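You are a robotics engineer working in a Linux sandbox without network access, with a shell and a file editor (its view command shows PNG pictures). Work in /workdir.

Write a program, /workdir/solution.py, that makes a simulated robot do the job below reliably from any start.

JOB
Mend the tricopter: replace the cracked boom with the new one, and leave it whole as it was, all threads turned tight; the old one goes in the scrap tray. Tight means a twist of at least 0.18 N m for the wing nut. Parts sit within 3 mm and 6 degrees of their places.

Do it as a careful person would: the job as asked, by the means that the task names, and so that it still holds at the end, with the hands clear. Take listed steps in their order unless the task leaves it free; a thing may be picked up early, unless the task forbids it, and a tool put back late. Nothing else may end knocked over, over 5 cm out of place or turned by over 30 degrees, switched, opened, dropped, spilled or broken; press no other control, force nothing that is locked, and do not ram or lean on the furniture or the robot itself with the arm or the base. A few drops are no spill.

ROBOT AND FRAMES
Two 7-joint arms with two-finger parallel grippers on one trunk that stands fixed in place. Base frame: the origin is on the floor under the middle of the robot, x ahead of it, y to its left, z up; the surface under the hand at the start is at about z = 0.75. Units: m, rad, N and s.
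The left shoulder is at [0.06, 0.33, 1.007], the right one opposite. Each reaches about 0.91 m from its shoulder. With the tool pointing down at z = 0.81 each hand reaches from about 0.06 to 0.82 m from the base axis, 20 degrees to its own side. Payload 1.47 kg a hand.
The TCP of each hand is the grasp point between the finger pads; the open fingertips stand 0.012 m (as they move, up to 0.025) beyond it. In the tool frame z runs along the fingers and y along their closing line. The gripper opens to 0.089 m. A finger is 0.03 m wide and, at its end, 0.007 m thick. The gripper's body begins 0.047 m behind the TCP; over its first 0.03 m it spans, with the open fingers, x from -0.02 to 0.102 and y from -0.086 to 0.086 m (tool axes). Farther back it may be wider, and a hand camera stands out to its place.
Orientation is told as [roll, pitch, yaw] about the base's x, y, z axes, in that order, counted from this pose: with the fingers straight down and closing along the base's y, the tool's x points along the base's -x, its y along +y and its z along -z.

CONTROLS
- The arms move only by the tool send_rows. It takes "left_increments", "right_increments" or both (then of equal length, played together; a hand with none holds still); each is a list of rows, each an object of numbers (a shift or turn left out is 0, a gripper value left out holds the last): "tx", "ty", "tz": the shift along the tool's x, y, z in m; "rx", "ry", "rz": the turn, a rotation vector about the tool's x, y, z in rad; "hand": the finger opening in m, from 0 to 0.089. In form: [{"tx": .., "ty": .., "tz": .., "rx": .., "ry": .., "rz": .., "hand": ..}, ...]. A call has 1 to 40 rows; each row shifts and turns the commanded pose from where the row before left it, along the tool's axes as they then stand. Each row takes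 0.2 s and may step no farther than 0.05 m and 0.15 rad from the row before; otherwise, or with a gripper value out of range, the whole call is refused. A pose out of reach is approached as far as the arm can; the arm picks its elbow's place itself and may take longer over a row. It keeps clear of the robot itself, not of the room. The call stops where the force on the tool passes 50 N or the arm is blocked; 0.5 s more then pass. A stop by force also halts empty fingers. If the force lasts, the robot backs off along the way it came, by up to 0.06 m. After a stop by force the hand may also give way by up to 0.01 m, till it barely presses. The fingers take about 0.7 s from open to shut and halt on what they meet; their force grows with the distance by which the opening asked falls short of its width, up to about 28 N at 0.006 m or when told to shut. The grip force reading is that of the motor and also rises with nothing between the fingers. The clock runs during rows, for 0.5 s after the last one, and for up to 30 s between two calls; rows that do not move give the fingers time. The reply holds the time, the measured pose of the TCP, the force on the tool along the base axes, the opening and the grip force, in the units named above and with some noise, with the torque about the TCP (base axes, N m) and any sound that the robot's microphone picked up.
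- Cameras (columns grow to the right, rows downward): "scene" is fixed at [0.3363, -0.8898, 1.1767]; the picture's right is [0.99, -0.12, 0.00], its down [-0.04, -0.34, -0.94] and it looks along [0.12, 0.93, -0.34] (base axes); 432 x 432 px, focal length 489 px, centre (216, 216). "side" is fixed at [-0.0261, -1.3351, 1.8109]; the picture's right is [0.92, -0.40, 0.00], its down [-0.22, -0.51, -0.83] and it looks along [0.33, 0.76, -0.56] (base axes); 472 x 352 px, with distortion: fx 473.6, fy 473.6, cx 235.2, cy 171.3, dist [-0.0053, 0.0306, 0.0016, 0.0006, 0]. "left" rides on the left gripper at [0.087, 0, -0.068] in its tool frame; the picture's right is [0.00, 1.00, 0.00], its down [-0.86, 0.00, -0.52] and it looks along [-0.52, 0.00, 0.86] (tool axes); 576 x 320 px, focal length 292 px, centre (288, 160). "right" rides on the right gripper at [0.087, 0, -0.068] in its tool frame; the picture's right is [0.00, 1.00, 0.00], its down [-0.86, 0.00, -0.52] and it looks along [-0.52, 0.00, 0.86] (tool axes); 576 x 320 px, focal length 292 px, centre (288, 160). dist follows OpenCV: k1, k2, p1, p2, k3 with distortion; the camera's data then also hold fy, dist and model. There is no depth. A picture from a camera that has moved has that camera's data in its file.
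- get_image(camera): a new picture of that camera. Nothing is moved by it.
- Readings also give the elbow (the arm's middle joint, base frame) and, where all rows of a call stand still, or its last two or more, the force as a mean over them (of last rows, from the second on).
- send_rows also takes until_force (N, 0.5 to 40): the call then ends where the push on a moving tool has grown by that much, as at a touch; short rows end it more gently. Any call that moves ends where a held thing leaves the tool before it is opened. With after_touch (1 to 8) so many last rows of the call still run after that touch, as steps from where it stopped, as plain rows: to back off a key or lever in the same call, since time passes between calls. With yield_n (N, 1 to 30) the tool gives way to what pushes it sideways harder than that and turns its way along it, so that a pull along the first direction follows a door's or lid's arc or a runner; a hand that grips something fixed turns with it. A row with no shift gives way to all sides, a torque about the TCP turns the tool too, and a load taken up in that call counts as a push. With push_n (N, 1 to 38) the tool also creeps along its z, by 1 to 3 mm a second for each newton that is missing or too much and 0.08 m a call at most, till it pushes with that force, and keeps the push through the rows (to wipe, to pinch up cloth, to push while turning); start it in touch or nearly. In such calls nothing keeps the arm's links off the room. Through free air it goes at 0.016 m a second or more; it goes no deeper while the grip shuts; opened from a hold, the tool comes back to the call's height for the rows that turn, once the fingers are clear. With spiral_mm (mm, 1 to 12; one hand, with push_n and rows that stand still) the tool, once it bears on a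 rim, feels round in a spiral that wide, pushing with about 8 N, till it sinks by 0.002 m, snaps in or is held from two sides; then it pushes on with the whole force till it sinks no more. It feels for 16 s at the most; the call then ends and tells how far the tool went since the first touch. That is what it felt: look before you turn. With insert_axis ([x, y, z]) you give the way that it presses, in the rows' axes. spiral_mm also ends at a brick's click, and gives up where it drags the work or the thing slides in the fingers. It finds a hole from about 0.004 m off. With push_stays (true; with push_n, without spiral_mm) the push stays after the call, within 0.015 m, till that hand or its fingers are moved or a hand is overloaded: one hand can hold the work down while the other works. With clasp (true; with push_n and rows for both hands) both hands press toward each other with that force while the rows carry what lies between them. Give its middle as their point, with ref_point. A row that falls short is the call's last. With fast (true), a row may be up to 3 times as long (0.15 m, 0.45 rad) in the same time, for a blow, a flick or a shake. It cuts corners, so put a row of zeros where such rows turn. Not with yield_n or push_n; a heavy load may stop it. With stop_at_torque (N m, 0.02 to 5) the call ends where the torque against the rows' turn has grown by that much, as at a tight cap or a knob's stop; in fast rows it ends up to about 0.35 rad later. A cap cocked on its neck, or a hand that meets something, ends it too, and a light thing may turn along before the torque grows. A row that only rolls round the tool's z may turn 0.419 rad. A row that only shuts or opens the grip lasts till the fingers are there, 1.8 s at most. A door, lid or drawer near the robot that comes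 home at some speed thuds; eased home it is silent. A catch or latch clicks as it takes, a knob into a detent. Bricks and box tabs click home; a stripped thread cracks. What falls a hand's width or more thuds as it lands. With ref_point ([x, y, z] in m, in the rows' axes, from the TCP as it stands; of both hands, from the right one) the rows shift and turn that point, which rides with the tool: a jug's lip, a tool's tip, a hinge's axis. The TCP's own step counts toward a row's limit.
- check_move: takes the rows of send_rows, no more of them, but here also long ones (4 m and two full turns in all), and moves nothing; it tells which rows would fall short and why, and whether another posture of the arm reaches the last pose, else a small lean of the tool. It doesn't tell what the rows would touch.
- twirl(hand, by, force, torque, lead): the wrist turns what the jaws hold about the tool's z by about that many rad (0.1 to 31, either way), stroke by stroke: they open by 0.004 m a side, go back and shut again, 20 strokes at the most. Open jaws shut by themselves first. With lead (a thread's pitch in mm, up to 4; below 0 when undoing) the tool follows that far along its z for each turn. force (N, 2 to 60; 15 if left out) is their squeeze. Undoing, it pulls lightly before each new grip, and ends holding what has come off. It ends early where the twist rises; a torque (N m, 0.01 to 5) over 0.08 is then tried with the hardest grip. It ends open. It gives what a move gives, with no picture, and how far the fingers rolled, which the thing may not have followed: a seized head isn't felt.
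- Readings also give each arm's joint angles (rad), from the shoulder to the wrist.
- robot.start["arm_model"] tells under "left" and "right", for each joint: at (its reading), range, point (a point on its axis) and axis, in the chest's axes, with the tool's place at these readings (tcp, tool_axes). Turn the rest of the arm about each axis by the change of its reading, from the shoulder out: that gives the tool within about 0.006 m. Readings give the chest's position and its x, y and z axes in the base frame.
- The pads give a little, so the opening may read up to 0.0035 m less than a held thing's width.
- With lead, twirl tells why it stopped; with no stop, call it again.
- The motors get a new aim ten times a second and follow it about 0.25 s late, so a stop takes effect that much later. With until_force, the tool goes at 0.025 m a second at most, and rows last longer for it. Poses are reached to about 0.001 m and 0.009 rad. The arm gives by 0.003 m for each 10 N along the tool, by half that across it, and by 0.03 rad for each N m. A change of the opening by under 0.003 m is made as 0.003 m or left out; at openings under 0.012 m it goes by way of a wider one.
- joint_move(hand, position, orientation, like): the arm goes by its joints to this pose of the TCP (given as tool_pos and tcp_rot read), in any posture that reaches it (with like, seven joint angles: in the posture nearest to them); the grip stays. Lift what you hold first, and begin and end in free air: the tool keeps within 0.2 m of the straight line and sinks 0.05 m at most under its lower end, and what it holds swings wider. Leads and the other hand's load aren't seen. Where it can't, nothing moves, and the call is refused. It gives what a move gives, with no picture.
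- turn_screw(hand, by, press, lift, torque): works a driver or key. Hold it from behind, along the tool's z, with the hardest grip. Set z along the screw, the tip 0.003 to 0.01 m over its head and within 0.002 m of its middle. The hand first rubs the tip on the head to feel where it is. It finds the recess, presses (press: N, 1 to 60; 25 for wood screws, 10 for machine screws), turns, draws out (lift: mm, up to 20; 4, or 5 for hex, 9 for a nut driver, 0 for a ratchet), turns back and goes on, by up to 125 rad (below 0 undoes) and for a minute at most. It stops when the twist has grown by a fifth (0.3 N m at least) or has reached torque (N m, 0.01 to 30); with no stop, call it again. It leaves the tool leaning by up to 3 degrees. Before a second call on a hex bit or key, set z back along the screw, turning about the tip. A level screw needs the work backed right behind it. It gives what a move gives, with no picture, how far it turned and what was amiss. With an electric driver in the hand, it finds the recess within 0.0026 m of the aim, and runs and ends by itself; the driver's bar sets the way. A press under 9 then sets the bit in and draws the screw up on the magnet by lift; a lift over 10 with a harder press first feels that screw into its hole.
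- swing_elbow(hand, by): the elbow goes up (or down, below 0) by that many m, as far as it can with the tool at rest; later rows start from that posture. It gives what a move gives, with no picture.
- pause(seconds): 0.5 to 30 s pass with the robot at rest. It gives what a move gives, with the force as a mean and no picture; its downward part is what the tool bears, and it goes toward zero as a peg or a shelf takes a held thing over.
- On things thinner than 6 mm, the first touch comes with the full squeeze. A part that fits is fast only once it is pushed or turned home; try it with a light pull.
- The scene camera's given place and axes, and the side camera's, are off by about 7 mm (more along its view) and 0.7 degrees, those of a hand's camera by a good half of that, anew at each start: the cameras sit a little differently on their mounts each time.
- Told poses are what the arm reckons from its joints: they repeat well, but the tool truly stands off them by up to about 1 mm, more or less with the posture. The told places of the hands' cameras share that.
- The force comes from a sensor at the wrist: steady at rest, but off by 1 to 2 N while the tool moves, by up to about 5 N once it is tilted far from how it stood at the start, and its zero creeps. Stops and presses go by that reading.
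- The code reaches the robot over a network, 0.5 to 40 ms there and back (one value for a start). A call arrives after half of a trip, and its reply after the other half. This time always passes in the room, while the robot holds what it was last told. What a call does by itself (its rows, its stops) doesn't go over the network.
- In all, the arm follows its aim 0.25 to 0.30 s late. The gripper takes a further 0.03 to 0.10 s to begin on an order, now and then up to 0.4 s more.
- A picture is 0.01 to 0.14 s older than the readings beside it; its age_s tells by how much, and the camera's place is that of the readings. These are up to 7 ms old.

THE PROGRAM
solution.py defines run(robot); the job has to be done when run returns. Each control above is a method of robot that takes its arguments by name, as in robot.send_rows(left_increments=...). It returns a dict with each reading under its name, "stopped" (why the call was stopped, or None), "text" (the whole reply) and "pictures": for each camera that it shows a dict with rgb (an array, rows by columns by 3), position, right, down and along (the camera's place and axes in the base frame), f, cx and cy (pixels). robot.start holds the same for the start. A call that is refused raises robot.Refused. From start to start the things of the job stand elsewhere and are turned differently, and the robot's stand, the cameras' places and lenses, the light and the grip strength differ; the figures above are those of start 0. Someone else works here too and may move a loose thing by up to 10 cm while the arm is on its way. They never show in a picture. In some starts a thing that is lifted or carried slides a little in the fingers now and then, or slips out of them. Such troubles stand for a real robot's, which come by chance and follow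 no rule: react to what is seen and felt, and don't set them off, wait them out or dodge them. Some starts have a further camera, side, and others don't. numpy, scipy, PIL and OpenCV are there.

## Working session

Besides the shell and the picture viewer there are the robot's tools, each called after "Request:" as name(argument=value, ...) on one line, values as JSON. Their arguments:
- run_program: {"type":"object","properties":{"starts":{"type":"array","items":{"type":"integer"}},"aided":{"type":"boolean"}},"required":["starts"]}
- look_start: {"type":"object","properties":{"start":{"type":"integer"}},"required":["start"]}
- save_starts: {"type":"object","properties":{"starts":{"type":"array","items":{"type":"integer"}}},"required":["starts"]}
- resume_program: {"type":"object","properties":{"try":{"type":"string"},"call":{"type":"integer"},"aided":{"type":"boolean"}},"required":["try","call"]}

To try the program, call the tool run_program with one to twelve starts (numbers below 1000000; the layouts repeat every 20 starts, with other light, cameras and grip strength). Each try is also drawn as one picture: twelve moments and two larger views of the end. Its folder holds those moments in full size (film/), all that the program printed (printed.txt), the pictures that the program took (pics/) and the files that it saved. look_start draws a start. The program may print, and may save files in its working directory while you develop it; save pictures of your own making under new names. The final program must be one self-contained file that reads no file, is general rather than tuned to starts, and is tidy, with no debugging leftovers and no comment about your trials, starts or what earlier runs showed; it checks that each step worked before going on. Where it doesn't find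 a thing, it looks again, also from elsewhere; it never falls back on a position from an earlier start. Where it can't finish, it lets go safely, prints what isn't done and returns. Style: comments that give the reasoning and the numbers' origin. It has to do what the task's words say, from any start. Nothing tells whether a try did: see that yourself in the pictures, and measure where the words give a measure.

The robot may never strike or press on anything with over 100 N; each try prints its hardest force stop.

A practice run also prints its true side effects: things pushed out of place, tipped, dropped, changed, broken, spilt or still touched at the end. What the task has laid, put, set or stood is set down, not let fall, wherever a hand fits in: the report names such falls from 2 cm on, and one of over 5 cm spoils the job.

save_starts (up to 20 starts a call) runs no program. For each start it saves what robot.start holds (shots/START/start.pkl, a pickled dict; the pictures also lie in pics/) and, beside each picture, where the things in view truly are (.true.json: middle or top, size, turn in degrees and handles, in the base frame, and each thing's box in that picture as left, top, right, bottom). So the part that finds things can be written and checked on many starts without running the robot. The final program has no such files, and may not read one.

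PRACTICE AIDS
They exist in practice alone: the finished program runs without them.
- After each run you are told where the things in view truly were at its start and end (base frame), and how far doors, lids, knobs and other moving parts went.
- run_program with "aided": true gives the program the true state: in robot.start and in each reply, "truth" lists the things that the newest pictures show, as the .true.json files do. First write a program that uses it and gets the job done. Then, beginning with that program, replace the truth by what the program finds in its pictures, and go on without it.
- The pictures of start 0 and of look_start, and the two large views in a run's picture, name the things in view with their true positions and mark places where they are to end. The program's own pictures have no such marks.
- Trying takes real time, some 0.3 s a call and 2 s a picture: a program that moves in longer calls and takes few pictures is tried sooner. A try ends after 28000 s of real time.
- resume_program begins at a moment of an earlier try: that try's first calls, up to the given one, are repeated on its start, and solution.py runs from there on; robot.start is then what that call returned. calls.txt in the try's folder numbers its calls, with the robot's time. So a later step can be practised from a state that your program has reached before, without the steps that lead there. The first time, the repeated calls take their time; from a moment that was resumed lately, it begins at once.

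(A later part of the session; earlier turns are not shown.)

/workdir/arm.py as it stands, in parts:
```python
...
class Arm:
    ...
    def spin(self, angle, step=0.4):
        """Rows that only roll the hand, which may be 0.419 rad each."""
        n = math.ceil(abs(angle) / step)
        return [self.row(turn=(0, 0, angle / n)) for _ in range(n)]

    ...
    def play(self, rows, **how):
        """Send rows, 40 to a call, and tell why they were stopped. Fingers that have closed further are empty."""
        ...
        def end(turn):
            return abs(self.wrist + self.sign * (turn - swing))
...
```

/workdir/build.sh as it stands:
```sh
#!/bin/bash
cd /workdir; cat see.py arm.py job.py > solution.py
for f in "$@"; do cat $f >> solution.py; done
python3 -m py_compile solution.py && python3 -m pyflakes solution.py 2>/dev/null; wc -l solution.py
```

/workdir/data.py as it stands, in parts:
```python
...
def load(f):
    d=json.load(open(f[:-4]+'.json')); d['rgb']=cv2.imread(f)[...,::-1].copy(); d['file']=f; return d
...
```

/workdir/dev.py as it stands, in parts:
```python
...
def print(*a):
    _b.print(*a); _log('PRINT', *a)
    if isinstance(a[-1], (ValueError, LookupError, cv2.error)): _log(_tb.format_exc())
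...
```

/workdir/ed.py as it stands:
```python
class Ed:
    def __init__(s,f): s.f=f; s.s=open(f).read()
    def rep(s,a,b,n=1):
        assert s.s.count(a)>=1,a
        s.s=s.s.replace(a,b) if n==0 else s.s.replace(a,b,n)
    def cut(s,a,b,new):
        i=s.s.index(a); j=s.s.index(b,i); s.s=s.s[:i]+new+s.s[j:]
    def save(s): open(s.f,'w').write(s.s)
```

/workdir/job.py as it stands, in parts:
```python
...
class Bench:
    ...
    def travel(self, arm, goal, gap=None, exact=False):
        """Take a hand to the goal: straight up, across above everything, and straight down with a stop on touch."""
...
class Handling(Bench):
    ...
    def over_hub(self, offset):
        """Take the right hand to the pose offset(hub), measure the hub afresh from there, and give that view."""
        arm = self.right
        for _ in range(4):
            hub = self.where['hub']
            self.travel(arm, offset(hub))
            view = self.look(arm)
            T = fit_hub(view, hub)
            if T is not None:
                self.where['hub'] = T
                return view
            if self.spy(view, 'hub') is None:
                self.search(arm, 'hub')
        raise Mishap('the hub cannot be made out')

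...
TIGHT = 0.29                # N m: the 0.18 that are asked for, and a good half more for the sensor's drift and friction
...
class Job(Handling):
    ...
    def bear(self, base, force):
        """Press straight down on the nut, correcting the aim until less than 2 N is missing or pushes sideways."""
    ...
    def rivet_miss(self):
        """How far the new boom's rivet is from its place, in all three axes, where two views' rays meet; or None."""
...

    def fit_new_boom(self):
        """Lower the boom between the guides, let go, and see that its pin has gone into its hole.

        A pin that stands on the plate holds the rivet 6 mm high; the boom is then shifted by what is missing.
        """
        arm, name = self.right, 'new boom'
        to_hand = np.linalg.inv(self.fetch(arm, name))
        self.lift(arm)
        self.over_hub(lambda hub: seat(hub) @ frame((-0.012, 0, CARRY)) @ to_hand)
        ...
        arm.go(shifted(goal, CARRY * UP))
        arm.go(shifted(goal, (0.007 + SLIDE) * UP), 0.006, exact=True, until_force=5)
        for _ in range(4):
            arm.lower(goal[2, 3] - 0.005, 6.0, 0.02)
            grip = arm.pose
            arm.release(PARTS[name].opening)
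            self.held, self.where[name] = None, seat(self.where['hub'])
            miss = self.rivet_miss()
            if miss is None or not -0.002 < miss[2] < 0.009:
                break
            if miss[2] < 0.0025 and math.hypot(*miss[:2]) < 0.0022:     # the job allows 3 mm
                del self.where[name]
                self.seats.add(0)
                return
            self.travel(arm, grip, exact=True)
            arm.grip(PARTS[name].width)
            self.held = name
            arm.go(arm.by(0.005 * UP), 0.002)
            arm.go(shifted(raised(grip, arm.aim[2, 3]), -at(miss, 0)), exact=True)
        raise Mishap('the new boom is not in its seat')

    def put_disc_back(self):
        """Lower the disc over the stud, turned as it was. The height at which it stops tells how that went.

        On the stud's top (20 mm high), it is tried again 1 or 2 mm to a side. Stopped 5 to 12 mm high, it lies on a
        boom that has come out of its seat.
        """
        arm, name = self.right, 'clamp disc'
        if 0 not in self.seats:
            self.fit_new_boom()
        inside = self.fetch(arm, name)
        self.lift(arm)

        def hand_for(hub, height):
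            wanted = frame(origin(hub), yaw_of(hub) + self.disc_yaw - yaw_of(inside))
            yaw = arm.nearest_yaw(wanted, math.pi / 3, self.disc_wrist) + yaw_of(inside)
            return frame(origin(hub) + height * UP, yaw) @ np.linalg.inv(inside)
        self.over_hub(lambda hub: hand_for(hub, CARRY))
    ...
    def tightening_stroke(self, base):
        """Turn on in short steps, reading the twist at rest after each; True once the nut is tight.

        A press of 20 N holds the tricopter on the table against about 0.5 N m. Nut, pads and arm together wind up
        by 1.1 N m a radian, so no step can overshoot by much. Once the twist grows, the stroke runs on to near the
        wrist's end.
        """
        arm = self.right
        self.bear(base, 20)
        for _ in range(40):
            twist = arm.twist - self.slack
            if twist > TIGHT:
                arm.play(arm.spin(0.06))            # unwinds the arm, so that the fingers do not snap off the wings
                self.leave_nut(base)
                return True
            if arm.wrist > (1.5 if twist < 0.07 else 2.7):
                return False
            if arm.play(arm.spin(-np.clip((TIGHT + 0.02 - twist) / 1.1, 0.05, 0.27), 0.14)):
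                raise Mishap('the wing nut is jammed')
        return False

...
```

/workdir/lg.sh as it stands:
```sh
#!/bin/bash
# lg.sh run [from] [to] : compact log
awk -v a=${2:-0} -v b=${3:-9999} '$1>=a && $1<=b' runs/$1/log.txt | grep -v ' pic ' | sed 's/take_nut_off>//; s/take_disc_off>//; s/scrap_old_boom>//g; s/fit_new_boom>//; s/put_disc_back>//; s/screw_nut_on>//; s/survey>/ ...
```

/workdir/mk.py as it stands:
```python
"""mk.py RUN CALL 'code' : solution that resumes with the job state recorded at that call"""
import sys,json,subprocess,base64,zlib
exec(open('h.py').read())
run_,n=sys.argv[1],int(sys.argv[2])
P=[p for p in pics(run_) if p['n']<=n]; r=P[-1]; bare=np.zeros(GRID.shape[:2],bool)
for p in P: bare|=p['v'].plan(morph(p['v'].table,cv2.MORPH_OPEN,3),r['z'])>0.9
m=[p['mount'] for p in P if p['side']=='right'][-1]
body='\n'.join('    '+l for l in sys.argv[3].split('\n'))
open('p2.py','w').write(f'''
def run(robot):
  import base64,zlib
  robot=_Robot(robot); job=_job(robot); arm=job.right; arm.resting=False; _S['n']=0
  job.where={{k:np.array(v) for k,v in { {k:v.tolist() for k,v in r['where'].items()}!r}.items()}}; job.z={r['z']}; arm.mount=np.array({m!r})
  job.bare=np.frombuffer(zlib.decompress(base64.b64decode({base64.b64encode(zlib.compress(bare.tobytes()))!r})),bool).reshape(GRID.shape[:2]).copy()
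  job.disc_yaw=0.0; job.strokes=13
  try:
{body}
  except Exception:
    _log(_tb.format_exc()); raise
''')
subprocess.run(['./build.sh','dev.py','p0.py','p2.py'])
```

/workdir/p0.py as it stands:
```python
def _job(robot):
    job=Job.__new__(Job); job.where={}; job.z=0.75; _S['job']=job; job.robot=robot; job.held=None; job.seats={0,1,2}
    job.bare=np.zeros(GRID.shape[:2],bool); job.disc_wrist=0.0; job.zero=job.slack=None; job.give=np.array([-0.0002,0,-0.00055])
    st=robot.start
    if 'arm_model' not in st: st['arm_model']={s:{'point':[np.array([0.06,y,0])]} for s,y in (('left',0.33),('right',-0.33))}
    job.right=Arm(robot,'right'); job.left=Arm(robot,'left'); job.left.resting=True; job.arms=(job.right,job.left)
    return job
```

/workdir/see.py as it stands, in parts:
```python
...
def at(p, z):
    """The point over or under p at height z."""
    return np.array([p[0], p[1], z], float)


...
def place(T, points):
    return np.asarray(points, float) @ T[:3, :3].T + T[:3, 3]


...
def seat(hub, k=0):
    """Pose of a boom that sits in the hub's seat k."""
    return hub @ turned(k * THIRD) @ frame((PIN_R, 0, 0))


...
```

```bash
cd /workdir && python3 - <<'E'
from ed import Ed
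e=Ed('job.py')
e.rep('''    def fit_new_boom(self):''','''    def seated(self, miss):
        """Note the new boom as fitted if its rivet is this near its place. The job allows 3 mm."""
        if miss is None or abs(miss[2]) > 0.0025 or math.hypot(*miss[:2]) > 0.0022:
            return False
        del self.where['new boom']
        self.seats.add(0)
        return True

    def fit_new_boom(self):''')
e.cut("            if miss is None or not -0.002 < miss[2] < 0.009:","            self.travel(arm, grip, exact=True)",'''            if self.seated(miss):
                return
            if miss is None or not -0.0025 < miss[2] < 0.009:
                break
''')
e.rep("""        On the stud's top (20 mm high), it is tried again 1 or 2 mm to a side. Stopped 5 to 12 mm high, it lies on a
        boom that has come out of its seat.""","""        On the stud's top (20 mm high), it is tried again 1 or 2 mm to a side. Stopped 5 to 12 mm high, it has
        either slid in the fingers or lies on a boom that has left its seat; it is put aside, and the boom looked at.""")
e.rep("        if 0 not in self.seats:\n","        if 0 not in self.seats and not self.seated(self.rivet_miss()):\n")
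e.save()
E
./build.sh dev.py; awk 'length>120 {print FILENAME": "FNR}' arm.py see.py job.py
```

```text
2255 solution.py
```

Request:
run_program(starts=[51,52,53,54,55,56,57,58,59,60,61,67], aided=true)

```text
start 51: the program ran to its end; ended at 647 s after 421 calls; force stops 0; side effects: none; picture: runs/048_start51/film.png
truly, at the start (base frame, m): tricopter hub middle [0.684, -0.109, 0.769], turned -48.0 degrees; boom middle [0.521, -0.454, 0.774], turned -11.0 degrees; boom middle [0.765, -0.036, 0.774], turned 42.0 degrees; boom middle [0.63, -0.064, 0.774], turned 162.0 degrees; clamp disc middle [0.705, -0.089, 0.774], turned -48.0 degrees; wing nut middle [0.705, -0.089, 0.791], turned -48.0 degrees; cracked boom middle [0.722, -0.167, 0.774], turned -78.0 degrees; tri scrap top [0.666, 0.182, 0.754], turned -68.0 degrees; scrap tray middle [0.666, 0.182, 0.765], turned -68.0 degrees
truly, at the end (base frame, m): tricopter hub middle [0.686, -0.103, 0.769], turned -47.0 degrees; boom middle [0.725, -0.161, 0.774], turned -77.0 degrees; boom middle [0.766, -0.03, 0.774], turned 41.0 degrees; boom middle [0.631, -0.061, 0.774], turned 165.0 degrees; clamp disc middle [0.707, -0.083, 0.774], turned -45.0 degrees; wing nut middle [0.707, -0.083, 0.791], turned 79.0 degrees; cracked boom middle [0.666, 0.187, 0.778], turned 111.0 degrees; tri scrap top [0.666, 0.181, 0.754], turned -68.0 degrees
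Trying again: the part slipped out of the fingers
The tricopter is mended.

start 52: the program ran to its end; ended at 477 s after 310 calls; force stops 0; side effects: none; picture: runs/048_start52/film.png
truly, at the start (base frame, m): tricopter hub middle [0.578, -0.093, 0.769], turned -28.0 degrees; boom middle [0.379, -0.285, 0.774], turned -21.0 degrees; boom middle [0.629, 0.003, 0.774], turned 62.0 degrees; boom middle [0.512, -0.07, 0.774], turned -178.0 degrees; clamp disc middle [0.592, -0.067, 0.774], turned -28.0 degrees; wing nut middle [0.592, -0.067, 0.791], turned -28.0 degrees; cracked boom middle [0.634, -0.134, 0.774], turned -58.0 degrees; tri scrap top [0.453, 0.18, 0.754], turned -95.0 degrees; scrap tray middle [0.453, 0.18, 0.765], turned -95.0 degrees
truly, at the end (base frame, m): tricopter hub middle [0.577, -0.089, 0.769], turned -28.0 degrees; boom middle [0.634, -0.129, 0.774], turned -56.0 degrees; boom middle [0.628, 0.007, 0.774], turned 62.0 degrees; boom middle [0.511, -0.067, 0.774], turned -176.0 degrees; clamp disc middle [0.59, -0.063, 0.774], turned -27.0 degrees; wing nut middle [0.591, -0.063, 0.791], turned 89.0 degrees; cracked boom middle [0.453, 0.179, 0.778], turned -94.0 degrees; tri scrap top [0.453, 0.18, 0.754], turned -95.0 degrees; receiver card middle [0.552, -0.685, 0.775], turned 180.0 degrees; receiver card middle [0.552, -0.723, 0.775], turned 180.0 degrees; receiver card middle [0.552, -0.761, 0.775], turned 180.0 degrees
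The tricopter is mended.

start 53: the program ran to its end; ended at 491 s after 338 calls; force stops 0; side effects: none; picture: runs/048_start53/film.png
truly, at the start (base frame, m): tricopter hub middle [0.399, -0.08, 0.769], turned -110.0 degrees; boom middle [0.664, -0.027, 0.774], turned 157.0 degrees; boom middle [0.501, -0.118, 0.774], turned -20.0 degrees; boom middle [0.413, -0.012, 0.774], turned 100.0 degrees; clamp disc middle [0.427, -0.091, 0.774], turned -110.0 degrees; wing nut middle [0.427, -0.091, 0.791], turned -110.0 degrees; cracked boom middle [0.366, -0.141, 0.774], turned -140.0 degrees; tri scrap top [0.637, 0.197, 0.754], turned -66.0 degrees; scrap tray middle [0.637, 0.197, 0.765], turned -66.0 degrees
truly, at the end (base frame, m): tricopter hub middle [0.397, -0.083, 0.769], turned -110.0 degrees; boom middle [0.364, -0.145, 0.774], turned -139.0 degrees; boom middle [0.499, -0.12, 0.774], turned -19.0 degrees; boom middle [0.412, -0.015, 0.774], turned 99.0 degrees; clamp disc middle [0.424, -0.094, 0.774], turned -110.0 degrees; wing nut middle [0.425, -0.093, 0.791], turned -91.0 degrees; cracked boom middle [0.637, 0.196, 0.778], turned 116.0 degrees; tri scrap top [0.637, 0.197, 0.754], turned -66.0 degrees; receiver card middle [0.552, -0.585, 0.775], turned 180.0 degrees; receiver card middle [0.552, -0.623, 0.775], turned 180.0 degrees; receiver card middle [0.552, -0.661, 0.775], turned 180.0 degrees; card holder middle [0.552, -0.665, 0.757], turned -90.0 degrees; timer cover middle [0.649, -0.645, 0.769], turned -87.0 degrees
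The tricopter is mended.

start 54: the program ran to its end; ended at 511 s after 335 calls; force stops 0; side effects: none; picture: runs/048_start54/film.png
truly, at the start (base frame, m): tricopter hub middle [0.577, -0.171, 0.769], turned -122.0 degrees; boom middle [0.601, -0.395, 0.774], turned -14.0 degrees; boom middle [0.669, -0.229, 0.774], turned -32.0 degrees; boom middle [0.604, -0.107, 0.774], turned 88.0 degrees; clamp disc middle [0.601, -0.187, 0.774], turned -122.0 degrees; wing nut middle [0.601, -0.187, 0.791], turned -122.0 degrees; cracked boom middle [0.531, -0.224, 0.774], turned -152.0 degrees; tri scrap top [0.638, 0.18, 0.754], turned -77.0 degrees; scrap tray middle [0.638, 0.18, 0.765], turned -77.0 degrees
truly, at the end (base frame, m): tricopter hub middle [0.579, -0.172, 0.769], turned -122.0 degrees; boom middle [0.534, -0.225, 0.774], turned -151.0 degrees; boom middle [0.671, -0.229, 0.774], turned -32.0 degrees; boom middle [0.606, -0.107, 0.774], turned 89.0 degrees; clamp disc middle [0.604, -0.187, 0.774], turned -120.0 degrees; wing nut middle [0.604, -0.187, 0.791], turned -103.0 degrees; cracked boom middle [0.642, 0.179, 0.778], turned 101.0 degrees; tri scrap top [0.638, 0.18, 0.754], turned -77.0 degrees
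The tricopter is mended.

start 55: the program ran to its end; ended at 485 s after 318 calls; force stops 0; side effects: none; picture: runs/048_start55/film.png
truly, at the start (base frame, m): tricopter hub middle [0.487, -0.14, 0.769], turned -29.0 degrees; boom middle [0.681, -0.014, 0.774], turned 31.0 degrees; boom middle [0.541, -0.045, 0.774], turned 61.0 degrees; boom middle [0.422, -0.115, 0.774], turned -179.0 degrees; clamp disc middle [0.502, -0.115, 0.774], turned -30.0 degrees; wing nut middle [0.502, -0.114, 0.791], turned -29.0 degrees; cracked boom middle [0.542, -0.183, 0.774], turned -59.0 degrees; tri scrap top [0.476, 0.176, 0.754], turned -119.0 degrees; scrap tray middle [0.476, 0.176, 0.765], turned -119.0 degrees; receiver card middle [0.552, -0.585, 0.775], turned 180.0 degrees; receiver card middle [0.552, -0.623, 0.775], turned 180.0 degrees; receiver card middle [0.552, -0.661, 0.775], turned 180.0 degrees; card holder middle [0.552, -0.665, 0.757], turned -90.0 degrees; timer cover middle [0.649, -0.645, 0.769], turned -87.0 degrees; leaflet middle [0.876, 0.04, 0.883], turned -90.0 degrees
truly, at the end (base frame, m): tricopter hub middle [0.485, -0.134, 0.769], turned -29.0 degrees; boom middle [0.541, -0.176, 0.774], turned -58.0 degrees; boom middle [0.539, -0.04, 0.774], turned 59.0 degrees; boom middle [0.42, -0.112, 0.774], turned -177.0 degrees; clamp disc middle [0.499, -0.109, 0.774], turned -27.0 degrees; wing nut middle [0.499, -0.109, 0.791], turned 85.0 degrees; cracked boom middle [0.474, 0.173, 0.778], turned -119.0 degrees; tri scrap top [0.476, 0.176, 0.754], turned -119.0 degrees; receiver card middle [0.552, -0.585, 0.775], turned 180.0 degrees; receiver card middle [0.552, -0.623, 0.775], turned 180.0 degrees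; receiver card middle [0.552, -0.661, 0.775], turned 180.0 degrees; card holder middle [0.552, -0.665, 0.757], turned -90.0 degrees; timer cover middle [0.649, -0.645, 0.769], turned -87.0 degrees
The tricopter is mended.

start 56: the program ran to its end; ended at 519 s after 348 calls; force stops 0; side effects: none; picture: runs/048_start56/film.png
truly, at the start (base frame, m): tricopter hub middle [0.539, -0.01, 0.769], turned -120.0 degrees; boom middle [0.399, -0.321, 0.774], turned -20.0 degrees; boom middle [0.633, -0.064, 0.774], turned -30.0 degrees; boom middle [0.564, 0.055, 0.774], turned 90.0 degrees; clamp disc middle [0.564, -0.024, 0.774], turned -120.0 degrees; wing nut middle [0.564, -0.024, 0.791], turned -120.0 degrees; cracked boom middle [0.496, -0.064, 0.774], turned -150.0 degrees; tri scrap top [0.56, 0.266, 0.754], turned -98.0 degrees; scrap tray middle [0.56, 0.266, 0.765], turned -98.0 degrees
truly, at the end (base frame, m): tricopter hub middle [0.539, -0.009, 0.769], turned -119.0 degrees; boom middle [0.498, -0.065, 0.774], turned -147.0 degrees; boom middle [0.634, -0.062, 0.774], turned -30.0 degrees; boom middle [0.564, 0.057, 0.774], turned 91.0 degrees; clamp disc middle [0.565, -0.022, 0.774], turned -118.0 degrees; wing nut middle [0.565, -0.023, 0.791], turned -96.0 degrees; cracked boom middle [0.559, 0.264, 0.778], turned -98.0 degrees; tri scrap top [0.56, 0.266, 0.754], turned -98.0 degrees; receiver card middle [0.602, -0.635, 0.775], turned 180.0 degrees; receiver card middle [0.602, -0.673, 0.775], turned 180.0 degrees; receiver card middle [0.602, -0.711, 0.775], turned 180.0 degrees
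The tricopter is mended.

start 57: the program ran to its end; ended at 471 s after 301 calls; force stops 0; side effects: none; picture: runs/048_start57/film.png
truly, at the start (base frame, m): tricopter hub middle [0.481, -0.093, 0.769], turned -65.0 degrees; boom middle [0.662, -0.209, 0.774], turned 45.0 degrees; boom middle [0.58, -0.047, 0.774], turned 25.0 degrees; boom middle [0.443, -0.035, 0.774], turned 145.0 degrees; clamp disc middle [0.508, -0.081, 0.774], turned -65.0 degrees; wing nut middle [0.508, -0.081, 0.791], turned -65.0 degrees; cracked boom middle [0.501, -0.16, 0.774], turned -95.0 degrees; tri scrap top [0.581, 0.153, 0.754], turned -33.0 degrees; scrap tray middle [0.581, 0.153, 0.765], turned -33.0 degrees; receiver card middle [0.552, -0.585, 0.775], turned 180.0 degrees; receiver card middle [0.552, -0.623, 0.775], turned 180.0 degrees
truly, at the end (base frame, m): tricopter hub middle [0.483, -0.089, 0.769], turned -65.0 degrees; boom middle [0.504, -0.156, 0.774], turned -94.0 degrees; boom middle [0.582, -0.044, 0.774], turned 24.0 degrees; boom middle [0.443, -0.033, 0.774], turned 147.0 degrees; clamp disc middle [0.509, -0.077, 0.774], turned -64.0 degrees; wing nut middle [0.509, -0.077, 0.791], turned 88.0 degrees; cracked boom middle [0.575, 0.144, 0.778], turned 147.0 degrees; tri scrap top [0.581, 0.153, 0.754], turned -33.0 degrees; receiver card middle [0.552, -0.585, 0.775], turned 180.0 degrees; receiver card middle [0.552, -0.623, 0.775], turned 180.0 degrees; receiver card middle [0.552, -0.661, 0.775], turned 180.0 degrees; card holder middle [0.552, -0.665, 0.757], turned -90.0 degrees; timer cover middle [0.649, -0.645, 0.769], turned -87.0 degrees
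The tricopter is mended.

start 58: the program ran to its end; ended at 503 s after 345 calls; force stops 0; side effects: none; picture: runs/048_start58/film.png
truly, at the start (base frame, m): tricopter hub middle [0.587, 0.078, 0.769], turned -168.0 degrees; boom middle [0.541, -0.334, 0.774], turned -152.0 degrees; boom middle [0.61, -0.029, 0.774], turned -78.0 degrees; boom middle [0.653, 0.102, 0.774], turned 42.0 degrees; clamp disc middle [0.593, 0.049, 0.774], turned -168.0 degrees; wing nut middle [0.593, 0.049, 0.791], turned -168.0 degrees; cracked boom middle [0.518, 0.074, 0.774], turned 162.0 degrees; tri scrap top [0.612, 0.318, 0.754], turned -72.0 degrees; scrap tray middle [0.612, 0.318, 0.765], turned -72.0 degrees
truly, at the end (base frame, m): tricopter hub middle [0.587, 0.077, 0.769], turned -168.0 degrees; boom middle [0.517, 0.072, 0.774], turned 162.0 degrees; boom middle [0.61, -0.03, 0.774], turned -77.0 degrees; boom middle [0.652, 0.101, 0.774], turned 42.0 degrees; clamp disc middle [0.593, 0.048, 0.774], turned -167.0 degrees; wing nut middle [0.593, 0.048, 0.791], turned -82.0 degrees; cracked boom middle [0.612, 0.317, 0.778], turned 109.0 degrees; tri scrap top [0.612, 0.318, 0.754], turned -72.0 degrees; receiver card middle [0.552, -0.585, 0.775], turned 180.0 degrees; receiver card middle [0.552, -0.623, 0.775], turned 180.0 degrees; receiver card middle [0.552, -0.661, 0.775], turned 180.0 degrees; card holder middle [0.552, -0.665, 0.757], turned -90.0 degrees; timer cover middle [0.649, -0.645, 0.769], turned -87.0 degrees
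The tricopter is mended.

start 59: the program ran to its end; ended at 613 s after 436 calls; force stops 0; side effects: none; picture: runs/048_start59/film.png
truly, at the start (base frame, m): tricopter hub middle [0.471, -0.199, 0.769], turned -99.0 degrees; boom middle [0.65, -0.357, 0.774], turned -35.0 degrees; boom middle [0.578, -0.215, 0.774], turned -9.0 degrees; boom middle [0.471, -0.129, 0.774], turned 111.0 degrees; clamp disc middle [0.5, -0.203, 0.774], turned -99.0 degrees; wing nut middle [0.5, -0.203, 0.791], turned -99.0 degrees; cracked boom middle [0.45, -0.265, 0.774], turned -129.0 degrees; tri scrap top [0.669, -0.021, 0.754], turned 97.0 degrees; scrap tray middle [0.669, -0.021, 0.765], turned 97.0 degrees
truly, at the end (base frame, m): tricopter hub middle [0.476, -0.202, 0.769], turned -96.0 degrees; boom middle [0.459, -0.269, 0.774], turned -125.0 degrees; boom middle [0.584, -0.214, 0.774], turned -7.0 degrees; boom middle [0.473, -0.131, 0.774], turned 114.0 degrees; clamp disc middle [0.504, -0.205, 0.774], turned -94.0 degrees; wing nut middle [0.505, -0.205, 0.791], turned -110.0 degrees; cracked boom middle [0.674, -0.021, 0.778], turned -84.0 degrees; tri scrap top [0.669, -0.021, 0.754], turned 97.0 degrees
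Trying again: the part slipped out of the fingers
Trying again: the part slipped out of the fingers
The tricopter is mended.

start 60: the program ran to its end; ended at 547 s after 375 calls; force stops 0; side effects: none; picture: runs/048_start60/film.png
truly, at the start (base frame, m): tricopter hub middle [0.412, -0.032, 0.769], turned -110.0 degrees; boom middle [0.51, -0.319, 0.774], turned 38.0 degrees; boom middle [0.515, -0.068, 0.774], turned -20.0 degrees; boom middle [0.425, 0.036, 0.774], turned 100.0 degrees; clamp disc middle [0.44, -0.042, 0.774], turned -110.0 degrees; wing nut middle [0.44, -0.042, 0.791], turned -110.0 degrees; cracked boom middle [0.379, -0.093, 0.774], turned -140.0 degrees; tri scrap top [0.623, 0.141, 0.754], turned 94.0 degrees; scrap tray middle [0.623, 0.141, 0.765], turned 94.0 degrees
truly, at the end (base frame, m): tricopter hub middle [0.413, -0.032, 0.769], turned -109.0 degrees; boom middle [0.382, -0.094, 0.774], turned -138.0 degrees; boom middle [0.517, -0.067, 0.774], turned -19.0 degrees; boom middle [0.426, 0.037, 0.774], turned 101.0 degrees; clamp disc middle [0.441, -0.041, 0.774], turned -108.0 degrees; wing nut middle [0.441, -0.041, 0.791], turned -74.0 degrees; cracked boom middle [0.621, 0.141, 0.778], turned 94.0 degrees; tri scrap top [0.623, 0.141, 0.754], turned 94.0 degrees; receiver card middle [0.552, -0.585, 0.775], turned 180.0 degrees; receiver card middle [0.552, -0.623, 0.775], turned 180.0 degrees; receiver card middle [0.552, -0.661, 0.775], turned 180.0 degrees; card holder middle [0.552, -0.665, 0.757], turned -90.0 degrees; timer cover middle [0.649, -0.645, 0.769], turned -87.0 degrees
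Trying again: the part slipped out of the fingers
Trying again: the part slipped out of the fingers
The tricopter is mended.

start 61: the program ran to its end; ended at 510 s after 336 calls; force stops 0; side effects: none; picture: runs/048_start61/film.png
truly, at the start (base frame, m): tricopter hub middle [0.65, -0.199, 0.769], turned -99.0 degrees; boom middle [0.684, -0.387, 0.774], turned -161.0 degrees; boom middle [0.757, -0.216, 0.774], turned -9.0 degrees; boom middle [0.651, -0.129, 0.774], turned 111.0 degrees; clamp disc middle [0.679, -0.203, 0.774], turned -99.0 degrees; wing nut middle [0.679, -0.203, 0.791], turned -99.0 degrees; cracked boom middle [0.629, -0.265, 0.774], turned -129.0 degrees; tri scrap top [0.68, 0.148, 0.754], turned -101.0 degrees
truly, at the end (base frame, m): tricopter hub middle [0.652, -0.2, 0.769], turned -98.0 degrees; boom middle [0.632, -0.267, 0.774], turned -128.0 degrees; boom middle [0.76, -0.216, 0.774], turned -9.0 degrees; boom middle [0.651, -0.131, 0.774], turned 112.0 degrees; clamp disc middle [0.681, -0.204, 0.774], turned -98.0 degrees; wing nut middle [0.681, -0.204, 0.791], turned -109.0 degrees; cracked boom middle [0.682, 0.15, 0.778], turned 80.0 degrees; tri scrap top [0.68, 0.148, 0.754], turned -101.0 degrees
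The tricopter is mended.

start 67: the program ran to its end; ended at 633 s after 426 calls; force stops 0; side effects: none; picture: runs/048_start67/film.png
truly, at the start (base frame, m): tricopter hub middle [0.644, 0.015, 0.769], turned -60.0 degrees; boom middle [0.638, -0.308, 0.774], turned -140.0 degrees; boom middle [0.738, 0.07, 0.774], turned 30.0 degrees; boom middle [0.6, 0.069, 0.774], turned 150.0 degrees; clamp disc middle [0.669, 0.03, 0.774], turned -60.0 degrees; wing nut middle [0.669, 0.03, 0.791], turned -60.0 degrees; cracked boom middle [0.67, -0.049, 0.774], turned -90.0 degrees; tri scrap top [0.738, 0.281, 0.754], turned -80.0 degrees; scrap tray middle [0.738, 0.281, 0.765], turned -80.0 degrees
truly, at the end (base frame, m): tricopter hub middle [0.642, 0.017, 0.769], turned -61.0 degrees; boom middle [0.668, -0.049, 0.774], turned -90.0 degrees; boom middle [0.737, 0.07, 0.774], turned 30.0 degrees; boom middle [0.599, 0.07, 0.774], turned 151.0 degrees; clamp disc middle [0.668, 0.03, 0.774], turned -60.0 degrees; wing nut middle [0.668, 0.031, 0.791], turned -88.0 degrees; cracked boom middle [0.742, 0.292, 0.778], turned 100.0 degrees; tri scrap top [0.738, 0.281, 0.754], turned -80.0 degrees; receiver card middle [0.652, -0.635, 0.775], turned 180.0 degrees
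Trying again: the part slipped out of the fingers
Trying again: the part slipped out of the fingers
Trying again: the part slipped out of the fingers
The tricopter is mended.
```

```bash
cd /workdir && cp see.py see_v8.py; cp arm.py arm_v8.py; cp job.py job_v8.py; for d in runs/04[78]_*; do echo -n "$d: "; grep "tightening_stroke" $d/log.txt | tail -8 | sed -E 's/.* y (\S+) q7 (\S+) F .* T (\S+) g (\S+).*/\1:\3/' | tr '\n' ' '; echo; done; W=170 ./lg.sh 043_start24 298 308
```

```text
runs/047_start40: 1.867:0.24 1.805:0.27 1.752:0.27 1.709:0.28 1.66:0.34 1.695:-0.14 1.705:0.0 1.705:0.0 
runs/047_start41: 1.339:0.25 1.286:0.22 1.206:0.28 1.157:0.27 1.111:0.38 1.148:-0.17 1.155:0.0 1.155:0.01 
runs/047_start42: 1.511:0.16 1.386:0.23 1.319:0.21 1.243:0.22 1.168:0.29 1.211:-0.22 1.217:-0.08 1.217:-0.01 
runs/047_start43: 2.197:0.03 1.96:0.08 1.771:0.1 1.6:0.13 1.461:0.27 1.501:-0.15 1.506:-0.01 1.506:-0.01 
runs/047_start44: 1.606:0.15 1.459:0.27 1.409:0.25 1.354:0.21 1.268:0.39 1.305:-0.2 1.309:-0.06 1.319:0.0 
runs/047_start45: 1.957:0.13 1.805:0.14 1.661:0.23 1.597:0.24 1.55:0.39 1.588:-0.2 1.599:0.0 1.599:-0.01 
runs/047_start46: 1.358:0.23 1.285:0.27 1.238:0.28 1.185:0.29 1.134:0.32 1.173:-0.18 1.185:0.04 1.185:-0.01 
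runs/047_start47: 1.747:0.19 1.651:0.18 1.54:0.21 1.459:0.18 1.358:0.42 1.393:-0.24 1.403:0.01 1.401:-0.01 
runs/047_start48: 1.711:0.19 1.604:0.24 1.538:0.26 1.492:0.28 1.438:0.3 1.477:-0.2 1.482:0.0 1.482:-0.01 
runs/047_start49: 2.413:0.01 2.178:0.06 1.993:0.07 1.808:0.17 1.724:0.29 1.766:-0.13 1.773:-0.04 1.773:-0.03 
runs/047_start50: 1.419:0.22 1.327:0.25 1.259:0.22 1.168:0.17 1.044:0.42 1.078:-0.22 1.087:0.03 1.087:0.0 
runs/047_start51: 
runs/048_start51: 1.606:0.2 1.494:0.25 1.433:0.28 1.384:0.3 1.335:0.34 1.379:-0.2 1.38:-0.02 1.38:0.0 
runs/048_start52: 1.862:0.13 1.704:0.21 1.606:0.26 1.56:0.29 1.511:0.3 1.552:-0.19 1.557:-0.07 1.56:0.0 
runs/048_start53: 1.82:0.2 1.714:0.23 1.648:0.23 1.576:0.23 1.501:0.39 1.543:-0.13 1.546:-0.01 1.546:-0.02 
runs/048_start54: 1.658:0.12 1.512:0.17 1.412:0.21 1.351:0.23 1.3:0.31 1.341:-0.15 1.344:-0.04 1.347:-0.02 
runs/048_start55: 1.653:0.24 1.583:0.27 1.531:0.27 1.486:0.27 1.433:0.35 1.473:-0.15 1.485:-0.12 1.485:0.01 
runs/048_start56: 1.614:0.26 1.565:0.28 1.513:0.28 1.463:0.29 1.412:0.3 1.452:-0.23 1.457:-0.07 1.466:-0.01 
runs/048_start57: 1.867:0.18 1.745:0.17 1.625:0.24 1.559:0.23 1.487:0.3 1.527:-0.22 1.532:-0.02 1.534:-0.01 
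runs/048_start58: 2.038:0.14 1.887:0.18 1.772:0.27 1.725:0.26 1.672:0.33 1.714:-0.16 1.717:0.01 1.717:-0.01 
runs/048_start59: 1.37:0.3 1.318:0.3 1.269:0.28 1.217:0.27 1.171:0.41 1.208:-0.16 1.22:0.02 1.22:0.0 
runs/048_start60: 2.341:0.07 2.135:0.14 1.99:0.15 1.857:0.26 1.808:0.28 1.852:-0.12 1.857:0.0 1.857:0.0 
runs/048_start61: 1.616:0.15 1.489:0.2 1.396:0.24 1.337:0.13 1.186:0.35 1.229:-0.2 1.232:-0.02 1.232:0.01 
runs/048_start67: 1.843:0.21 1.747:0.22 1.656:0.26 1.6:0.29 1.557:0.32 1.597:-0.12 1.599:-0.02 1.599:0.01 
298 446 r tighten_nut>tighten 2 p [0.5614,-0.1558,0.8165] y 2.461 q7 0.707 F [-1.8,-0.4,20.6] T 0.02 g 0.004 
299 448 r tighten_nut>tighten 2 p [0.5616,-0.1556,0.8161] y 2.215 q7 0.934 F [0.3,0.5,19.0] T 0.04 g 0.004 
300 449 r tighten_nut>tighten 2 p [0.5615,-0.1556,0.816] y 1.988 q7 1.141 F [-0.7,0.5,19.8] T 0.06 g 0.004 
301 450 r tighten_nut>tighten 2 p [0.5615,-0.1556,0.816] y 1.782 q7 1.332 F [0.1,0.5,18.0] T 0.15 g 0.004 
302 450 r tighten_nut>tighten 1 p [0.5616,-0.1556,0.8159] y 1.66 q7 1.442 F [-0.3,0.8,18.8] T 0.19 g 0.004 
303 451 r tighten_nut>tighten 1 p [0.5614,-0.1556,0.8159] y 1.567 q7 1.515 F [-0.2,1.2,18.6] T 0.2 g 0.0043 
304 452 r tighten_nut>tighten 1 p [0.5616,-0.1557,0.8158] y 1.487 q7 1.585 F [0.4,1.1,17.5] T 0.27 g 0.0043 
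305 453 r tighten_nut>tighten 1 p [0.5616,-0.1557,0.8158] y 1.532 q7 1.541 F [0.1,1.5,18.1] T -0.18 g 0.004 
306 455 r tighten_nut>tighten>leave_nut 3 p [0.5611,-0.1559,0.8169] y 1.538 q7 1.55 F [-0.3,-0.1,-0.2] T -0.02 g 0.004 
307 457 r tighten_nut>tighten>leave_nut 1 p [0.5614,-0.1554,0.8173] y 1.538 q7 1.552 F [-0.61,-0.11,-0.49] T -0.01 g 0.0449 
308 458 r inspect>nut_on_stud>over_hub 3 p [0.5614,-0.1553,0.8554] y 1.538 q7 1.597 F [-0.7,0.0,-0.3] T -0.02 g 0.0449 
```

```bash
cd /workdir && W=160 ./lg.sh 048_start52 262 296 | grep -v hub; python3 - <<'E'
import json
rec=json.load(open('runs/048_start52/rec.json'))
print([t for t in rec[-1]['truth'] if t['name']=='wing nut'])
E
tail -45 runs/048_start52/calls.txt | head -12
```

```text
262 419 r tighten_nut>tightening_stroke 2 p [0.5905,-0.0616,0.817] y -2.826 q7 0.129 F [0.6,0.8,18.5] T 0.03 g 0.004 
263 420 r tighten_nut>tightening_stroke 2 p [0.5904,-0.0615,0.8169] y -3.084 q7 0.367 F [0.6,0.3,18.5] T 0.04 g 0.004 
264 421 r tighten_nut>tightening_stroke 2 p [0.5904,-0.0614,0.8168] y 2.957 q7 0.588 F [1.5,2.0,17.8] T 0.04 g 0.004 
265 422 r tighten_nut>tightening_stroke 2 p [0.5904,-0.0612,0.8168] y 2.714 q7 0.812 F [2.1,2.4,17.7] T 0.04 g 0.004 
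266 423 r tighten_nut>tightening_stroke 2 p [0.5904,-0.0612,0.8167] y 2.471 q7 1.037 F [2.3,2.2,17.7] T 0.03 g 0.004 
267 424 r tighten_nut>tightening_stroke 2 p [0.5904,-0.0612,0.8168] y 2.211 q7 1.276 F [2.4,2.6,18.0] T 0.03 g 0.004 
268 425 r tighten_nut>tightening_stroke 2 p [0.5905,-0.0611,0.8167] y 1.957 q7 1.497 F [2.4,2.5,17.9] T 0.03 g 0.004 
269 426 r tighten_nut>tightening_stroke 2 p [0.5907,-0.061,0.8166] y 1.705 q7 1.726 F [2.6,3.2,18.1] T 0.04 g 0.004 
270 429 r tighten_nut>regrip 13 p [0.591,-0.0617,0.8169] y -1.438 q7 -1.152 F [0.1,0.0,0.0] T 0.0 g 0.045 
271 430 r tighten_nut>regrip 1 p [0.5914,-0.0617,0.8179] y -1.44 q7 -1.152 F [0.2,0.11,1.08] T 0.0 g 0.004 
272 432 r tighten_nut>tightening_stroke>bear 6 p [0.591,-0.0618,0.8178] y -1.44 q7 -1.15 F [1.76,1.69,17.11] T -0.02 g 0.004 
273 433 r tighten_nut>tightening_stroke>bear 4 p [0.5911,-0.0618,0.8178] y -1.44 q7 -1.15 F [-0.11,0.03,19.65] T 0.0 g 0.004 
274 434 r tighten_nut>tightening_stroke 2 p [0.5912,-0.0618,0.8176] y -1.709 q7 -0.904 F [-1.1,-0.6,20.0] T 0.02 g 0.004 
275 435 r tighten_nut>tightening_stroke 2 p [0.5913,-0.0618,0.8174] y -1.969 q7 -0.663 F [-0.7,-0.3,19.6] T 0.03 g 0.004 
276 436 r tighten_nut>tightening_stroke 2 p [0.5914,-0.0619,0.8171] y -2.225 q7 -0.433 F [-0.5,0.3,19.6] T 0.03 g 0.004 
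277 437 r tighten_nut>tightening_stroke 2 p [0.5914,-0.0619,0.817] y -2.478 q7 -0.197 F [1.5,0.1,18.7] T 0.03 g 0.004 
278 438 r tighten_nut>tightening_stroke 2 p [0.5915,-0.0621,0.8169] y -2.735 q7 0.033 F [1.2,0.1,18.6] T 0.03 g 0.004 
279 439 r tighten_nut>tightening_stroke 2 p [0.5915,-0.0623,0.8168] y -2.99 q7 0.265 F [1.0,-0.1,18.8] T 0.03 g 0.004 
280 440 r tighten_nut>tightening_stroke 2 p [0.5915,-0.0622,0.8167] y 3.039 q7 0.504 F [0.8,0.6,18.7] T 0.03 g 0.004 
281 441 r tighten_nut>tightening_stroke 2 p [0.5914,-0.0623,0.8166] y 2.782 q7 0.74 F [1.3,0.1,18.7] T 0.03 g 0.004 
282 442 r tighten_nut>tightening_stroke 2 p [0.5912,-0.0625,0.8166] y 2.531 q7 0.965 F [2.0,1.0,17.7] T 0.05 g 0.004 
283 443 r tighten_nut>tightening_stroke 2 p [0.5911,-0.0626,0.8165] y 2.297 q7 1.18 F [2.2,1.1,17.8] T 0.05 g 0.004 
284 444 r tighten_nut>tightening_stroke 2 p [0.591,-0.0626,0.8164] y 2.056 q7 1.401 F [1.2,-0.3,18.1] T 0.09 g 0.004 
285 445 r tighten_nut>tightening_stroke 2 p [0.5909,-0.0626,0.8163] y 1.862 q7 1.564 F [-0.4,-0.2,19.0] T 0.13 g 0.004 
286 446 r tighten_nut>tightening_stroke 2 p [0.5908,-0.0626,0.8163] y 1.704 q7 1.71 F [0.0,-0.3,19.4] T 0.21 g 0.004 
287 447 r tighten_nut>tightening_stroke 1 p [0.5908,-0.0625,0.8162] y 1.606 q7 1.799 F [-0.2,-0.1,19.8] T 0.26 g 0.004 
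288 447 r tighten_nut>tightening_stroke 1 p [0.5907,-0.0625,0.8162] y 1.56 q7 1.841 F [0.0,-0.2,19.4] T 0.29 g 0.004 
289 448 r tighten_nut>tightening_stroke 1 p [0.5907,-0.0625,0.8162] y 1.511 q7 1.887 F [0.0,-0.3,19.4] T 0.3 g 0.004 
290 449 r tighten_nut>tightening_stroke 1 p [0.5908,-0.0625,0.8162] y 1.552 q7 1.848 F [-0.4,0.2,19.6] T -0.19 g 0.004 
291 450 r tighten_nut>tightening_stroke>leave_nut 3 p [0.5903,-0.0628,0.8162] y 1.557 q7 1.845 F [1.4,-0.3,-0.1] T -0.07 g 0.004 
292 451 r tighten_nut>tightening_stroke>leave_nut 1 p [0.5903,-0.0621,0.8173] y 1.56 q7 1.843 F [0.04,-0.21,-0.36] T 0.0 g 0.045 
296 457 nut rise 0.0
[{'name': 'wing nut', 'centre': [0.591, -0.063, 0.791], 'size': [0.035, 0.016, 0.022], 'yaw': 89.0, 'tilt': 0, 'foot_top_z': [0.78, 0.801]}]
266 422.7 s send_rows
267 423.6 s send_rows
268 424.6 s send_rows
269 425.5 s send_rows
270 429.1 s send_rows
271 430.2 s send_rows
272 431.9 s send_rows
273 433.3 s send_rows
274 434.2 s send_rows
275 435.2 s send_rows
276 436.1 s send_rows
277 437.1 s send_rows
```

```bash
cd /workdir && python3 mk.py 048_start52 283 "
def probe(step,tag):
    o=robot.send_rows(right_increments=arm.spin(step)); arm.read(o); a=arm.twist
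    o=robot.send_rows(right_increments=[{}]*3); arm.read(o)
    _b.print(tag,'aim %.3f yaw %.3f q7 %.3f T %.2f %.2f F %.1f g %.4f'%(yaw_of(arm.aim),yaw_of(arm.pose),arm.wrist,a,arm.twist,arm.force[2],arm.gap),[l for l in o['text'].split(chr(10)) if 'heard' in l])
def see():
    arm.look(); _b.print('   ',[(t['name'],t['yaw']) for t in _S['truth'] if t['name'] in('wing nut','tricopter hub','clamp disc')])
see()
for i in range(24):
    probe(-0.05,'in')
    if i%4==3: see()
    if arm.twist>0.45: break
see()
for i in range(10): probe(0.005,'back')
see()
for i in range(10): probe(0.04,'back')
see()
"
```

```text
2290 solution.py
```

Request:
resume_program(try="048_start52", call=283, aided=true)

```text
start 52: the program ran to its end; ended at 525 s after 95 calls; force stops 0; side effects: tri nut is still touched; picture: runs/049_start52/film.png
truly, at the start (base frame, m): tricopter hub middle [0.578, -0.093, 0.769], turned -28.0 degrees; boom middle [0.379, -0.285, 0.774], turned -21.0 degrees; boom middle [0.629, 0.003, 0.774], turned 62.0 degrees; boom middle [0.512, -0.07, 0.774], turned -178.0 degrees; clamp disc middle [0.592, -0.067, 0.774], turned -28.0 degrees; wing nut middle [0.592, -0.067, 0.791], turned -28.0 degrees; cracked boom middle [0.634, -0.134, 0.774], turned -58.0 degrees; tri scrap top [0.453, 0.18, 0.754], turned -95.0 degrees; scrap tray middle [0.453, 0.18, 0.765], turned -95.0 degrees
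truly, at the end (base frame, m): tricopter hub middle [0.578, -0.089, 0.769], turned -28.0 degrees; boom middle [0.634, -0.13, 0.774], turned -57.0 degrees; boom middle [0.63, 0.007, 0.774], turned 61.0 degrees; boom middle [0.512, -0.067, 0.774], turned -176.0 degrees; clamp disc middle [0.591, -0.063, 0.774], turned -27.0 degrees; wing nut middle [0.592, -0.063, 0.791], turned 91.0 degrees; cracked boom middle [0.453, 0.179, 0.778], turned -94.0 degrees; tri scrap top [0.453, 0.18, 0.754], turned -95.0 degrees; leaflet middle [0.84, -0.045, 0.883], turned -92.0 degrees; scrap tray middle [0.453, 0.18, 0.765], turned -95.0 degrees
710 T 0.21 0.19 F 19.6 g 0.0040 []
    [('tricopter hub', -28.0), ('clamp disc', -27.0), ('wing nut', 98.0)]
in aim 1.647 yaw 1.649 q7 1.758 T 0.24 0.21 F 19.6 g 0.0040 []
in aim 1.597 yaw 1.600 q7 1.805 T 0.26 0.25 F 19.6 g 0.0040 []
in aim 1.547 yaw 1.552 q7 1.848 T 0.29 0.26 F 19.6 g 0.0040 []
in aim 1.497 yaw 1.503 q7 1.894 T 0.31 0.29 F 19.4 g 0.0040 []
    [('tricopter hub', -28.0), ('clamp disc', -27.0), ('wing nut', 86.0)]
in aim 1.447 yaw 1.454 q7 1.939 T 0.34 0.31 F 19.5 g 0.0040 []
in aim 1.397 yaw 1.401 q7 1.988 T 0.37 0.34 F 19.4 g 0.0040 []
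in aim 1.347 yaw 1.360 q7 2.025 T 0.39 0.37 F 19.4 g 0.0040 []
in aim 1.297 yaw 1.307 q7 2.073 T 0.41 0.39 F 19.3 g 0.0043 []
    [('tricopter hub', -28.0), ('clamp disc', -27.0), ('wing nut', 75.0)]
in aim 1.247 yaw 1.257 q7 2.115 T 0.45 0.39 F 19.5 g 0.0043 []
in aim 1.197 yaw 1.210 q7 2.161 T 0.48 0.40 F 19.6 g 0.0043 []
in aim 1.147 yaw 1.162 q7 2.204 T 0.47 0.48 F 19.6 g 0.0043 []
    [('tricopter hub', -28.0), ('clamp disc', -27.0), ('wing nut', 67.0)]
back aim 1.152 yaw 1.161 q7 2.206 T 0.42 0.44 F 19.6 g 0.0043 []
back aim 1.157 yaw 1.161 q7 2.206 T 0.40 0.37 F 19.6 g 0.0043 []
back aim 1.162 yaw 1.166 q7 2.203 T 0.16 0.15 F 18.9 g 0.0043 []
back aim 1.167 yaw 1.166 q7 2.201 T 0.16 0.17 F 18.9 g 0.0043 []
back aim 1.172 yaw 1.167 q7 2.199 T 0.07 0.09 F 18.8 g 0.0040 []
back aim 1.177 yaw 1.169 q7 2.197 T 0.04 0.05 F 18.8 g 0.0040 []
back aim 1.182 yaw 1.178 q7 2.190 T -0.06 -0.03 F 19.5 g 0.0040 []
back aim 1.187 yaw 1.183 q7 2.183 T -0.13 -0.10 F 18.8 g 0.0040 []
back aim 1.192 yaw 1.185 q7 2.183 T -0.09 -0.06 F 18.8 g 0.0040 []
back aim 1.197 yaw 1.190 q7 2.178 T -0.13 -0.09 F 19.4 g 0.0040 []
    [('tricopter hub', -28.0), ('clamp disc', -27.0), ('wing nut', 68.0)]
back aim 1.237 yaw 1.232 q7 2.140 T -0.26 -0.11 F 19.3 g 0.0040 []
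back aim 1.277 yaw 1.274 q7 2.101 T -0.24 -0.09 F 19.3 g 0.0040 []
back aim 1.317 yaw 1.307 q7 2.072 T -0.13 -0.09 F 19.4 g 0.0040 []
back aim 1.357 yaw 1.347 q7 2.035 T -0.16 -0.08 F 19.6 g 0.0040 []
back aim 1.397 yaw 1.393 q7 1.993 T -0.18 -0.06 F 19.5 g 0.0040 []
back aim 1.437 yaw 1.421 q7 1.967 T -0.29 -0.25 F 19.3 g 0.0040 []
back aim 1.477 yaw 1.464 q7 1.927 T -0.28 -0.23 F 19.4 g 0.0040 []
back aim 1.517 yaw 1.504 q7 1.890 T -0.26 -0.20 F 19.5 g 0.0040 []
back aim 1.557 yaw 1.541 q7 1.857 T -0.23 -0.18 F 19.5 g 0.0040 []
back aim 1.597 yaw 1.588 q7 1.815 T -0.23 -0.18 F 19.5 g 0.0040 []
    [('tricopter hub', -28.0), ('clamp disc', -27.0), ('wing nut', 91.0)]
```

```bash
cd /workdir; cat runs/049_start52/printed.txt | head -14
```

```text
    [('tricopter hub', -28.0), ('clamp disc', -27.0), ('wing nut', 132.0)]
in aim 2.247 yaw 2.243 q7 1.229 T 0.05 0.04 F 17.9 g 0.0040 []
in aim 2.197 yaw 2.197 q7 1.271 T 0.06 0.05 F 17.8 g 0.0040 []
in aim 2.147 yaw 2.143 q7 1.319 T 0.07 0.06 F 17.8 g 0.0040 []
in aim 2.097 yaw 2.096 q7 1.363 T 0.06 0.05 F 18.4 g 0.0040 []
    [('tricopter hub', -28.0), ('clamp disc', -27.0), ('wing nut', 120.0)]
in aim 2.047 yaw 2.042 q7 1.414 T 0.08 0.07 F 18.4 g 0.0040 []
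in aim 1.997 yaw 1.993 q7 1.457 T 0.11 0.08 F 19.1 g 0.0040 []
in aim 1.947 yaw 1.946 q7 1.499 T 0.12 0.11 F 19.0 g 0.0040 []
in aim 1.897 yaw 1.896 q7 1.531 T 0.14 0.12 F 19.1 g 0.0040 []
    [('tricopter hub', -28.0), ('clamp disc', -27.0), ('wing nut', 109.0)]
in aim 1.847 yaw 1.848 q7 1.576 T 0.15 0.08 F 19.3 g 0.0040 []
in aim 1.797 yaw 1.794 q7 1.625 T 0.13 0.09 F 19.3 g 0.0040 []
in aim 1.747 yaw 1.743 q7 1.670 T 0.17 0.11 F 19.6 g 0.0040 []
```

```bash
cd /workdir && python3 - <<'E'
from ed import Ed
e=Ed('job.py')
e.cut("        A press of 20 N holds the tricopter","        arm = self.right\n        self.bear(base, 20)",'''        A press of 20 N holds the tricopter on the table against about 0.5 N m. Once the nut bears on the disc, the
        twist grows by about 0.5 N m a radian; each step goes half of the way that is missing, so none overshoots.
        A stroke that has got that far runs on to near the wrist's end.
        """
''')
e.rep("""                arm.play(arm.spin(0.06))            # unwinds the arm, so that the fingers do not snap off the wings
""","""                arm.play(arm.spin(0.06 * twist))    # unwind the arm (0.03 rad a N m) and the pads, and no more
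""")
e.rep("(TIGHT + 0.02 - twist) / 1.1, 0.05, 0.27)","TIGHT - twist, 0.05, 0.27)")
e.save()
E
grep -n "def tightening_stroke" -A24 job.py; sed -i 's/_CASES = .*/&/' inj.py; ./build.sh dev.py inj.py
```

```text
983:    def tightening_stroke(self, base):
984-        """Turn on in short steps, reading the twist at rest after each; True once the nut is tight.
985-
986-        A press of 20 N holds the tricopter on the table against about 0.5 N m. Once the nut bears on the disc, the
987-        twist grows by about 0.5 N m a radian; each step goes half of the way that is missing, so none overshoots.
988-        A stroke that has got that far runs on to near the wrist's end.
989-        """
990-        arm = self.right
991-        self.bear(base, 20)
992-        for _ in range(40):
993-            twist = arm.twist - self.slack
994-            if twist > TIGHT:
995-                arm.play(arm.spin(0.06 * twist))    # unwind the arm (0.03 rad a N m) and the pads, and no more
996-                self.leave_nut(base)
997-                return True
998-            if arm.wrist > (1.5 if twist < 0.07 else 2.7):
999-                return False
1000-            if arm.play(arm.spin(-np.clip(TIGHT - twist, 0.05, 0.27), 0.14)):
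1001-                raise Mishap('the wing nut is jammed')
1002-        return False
1003-
1004-    def inspect(self):
1005-        nut, rise = self.nut_on_stud(0.0)
1006-        if nut is None or rise > 0.003:
1007-            raise Mishap('the wing nut is not down on the clamp disc')
2281 solution.py
```

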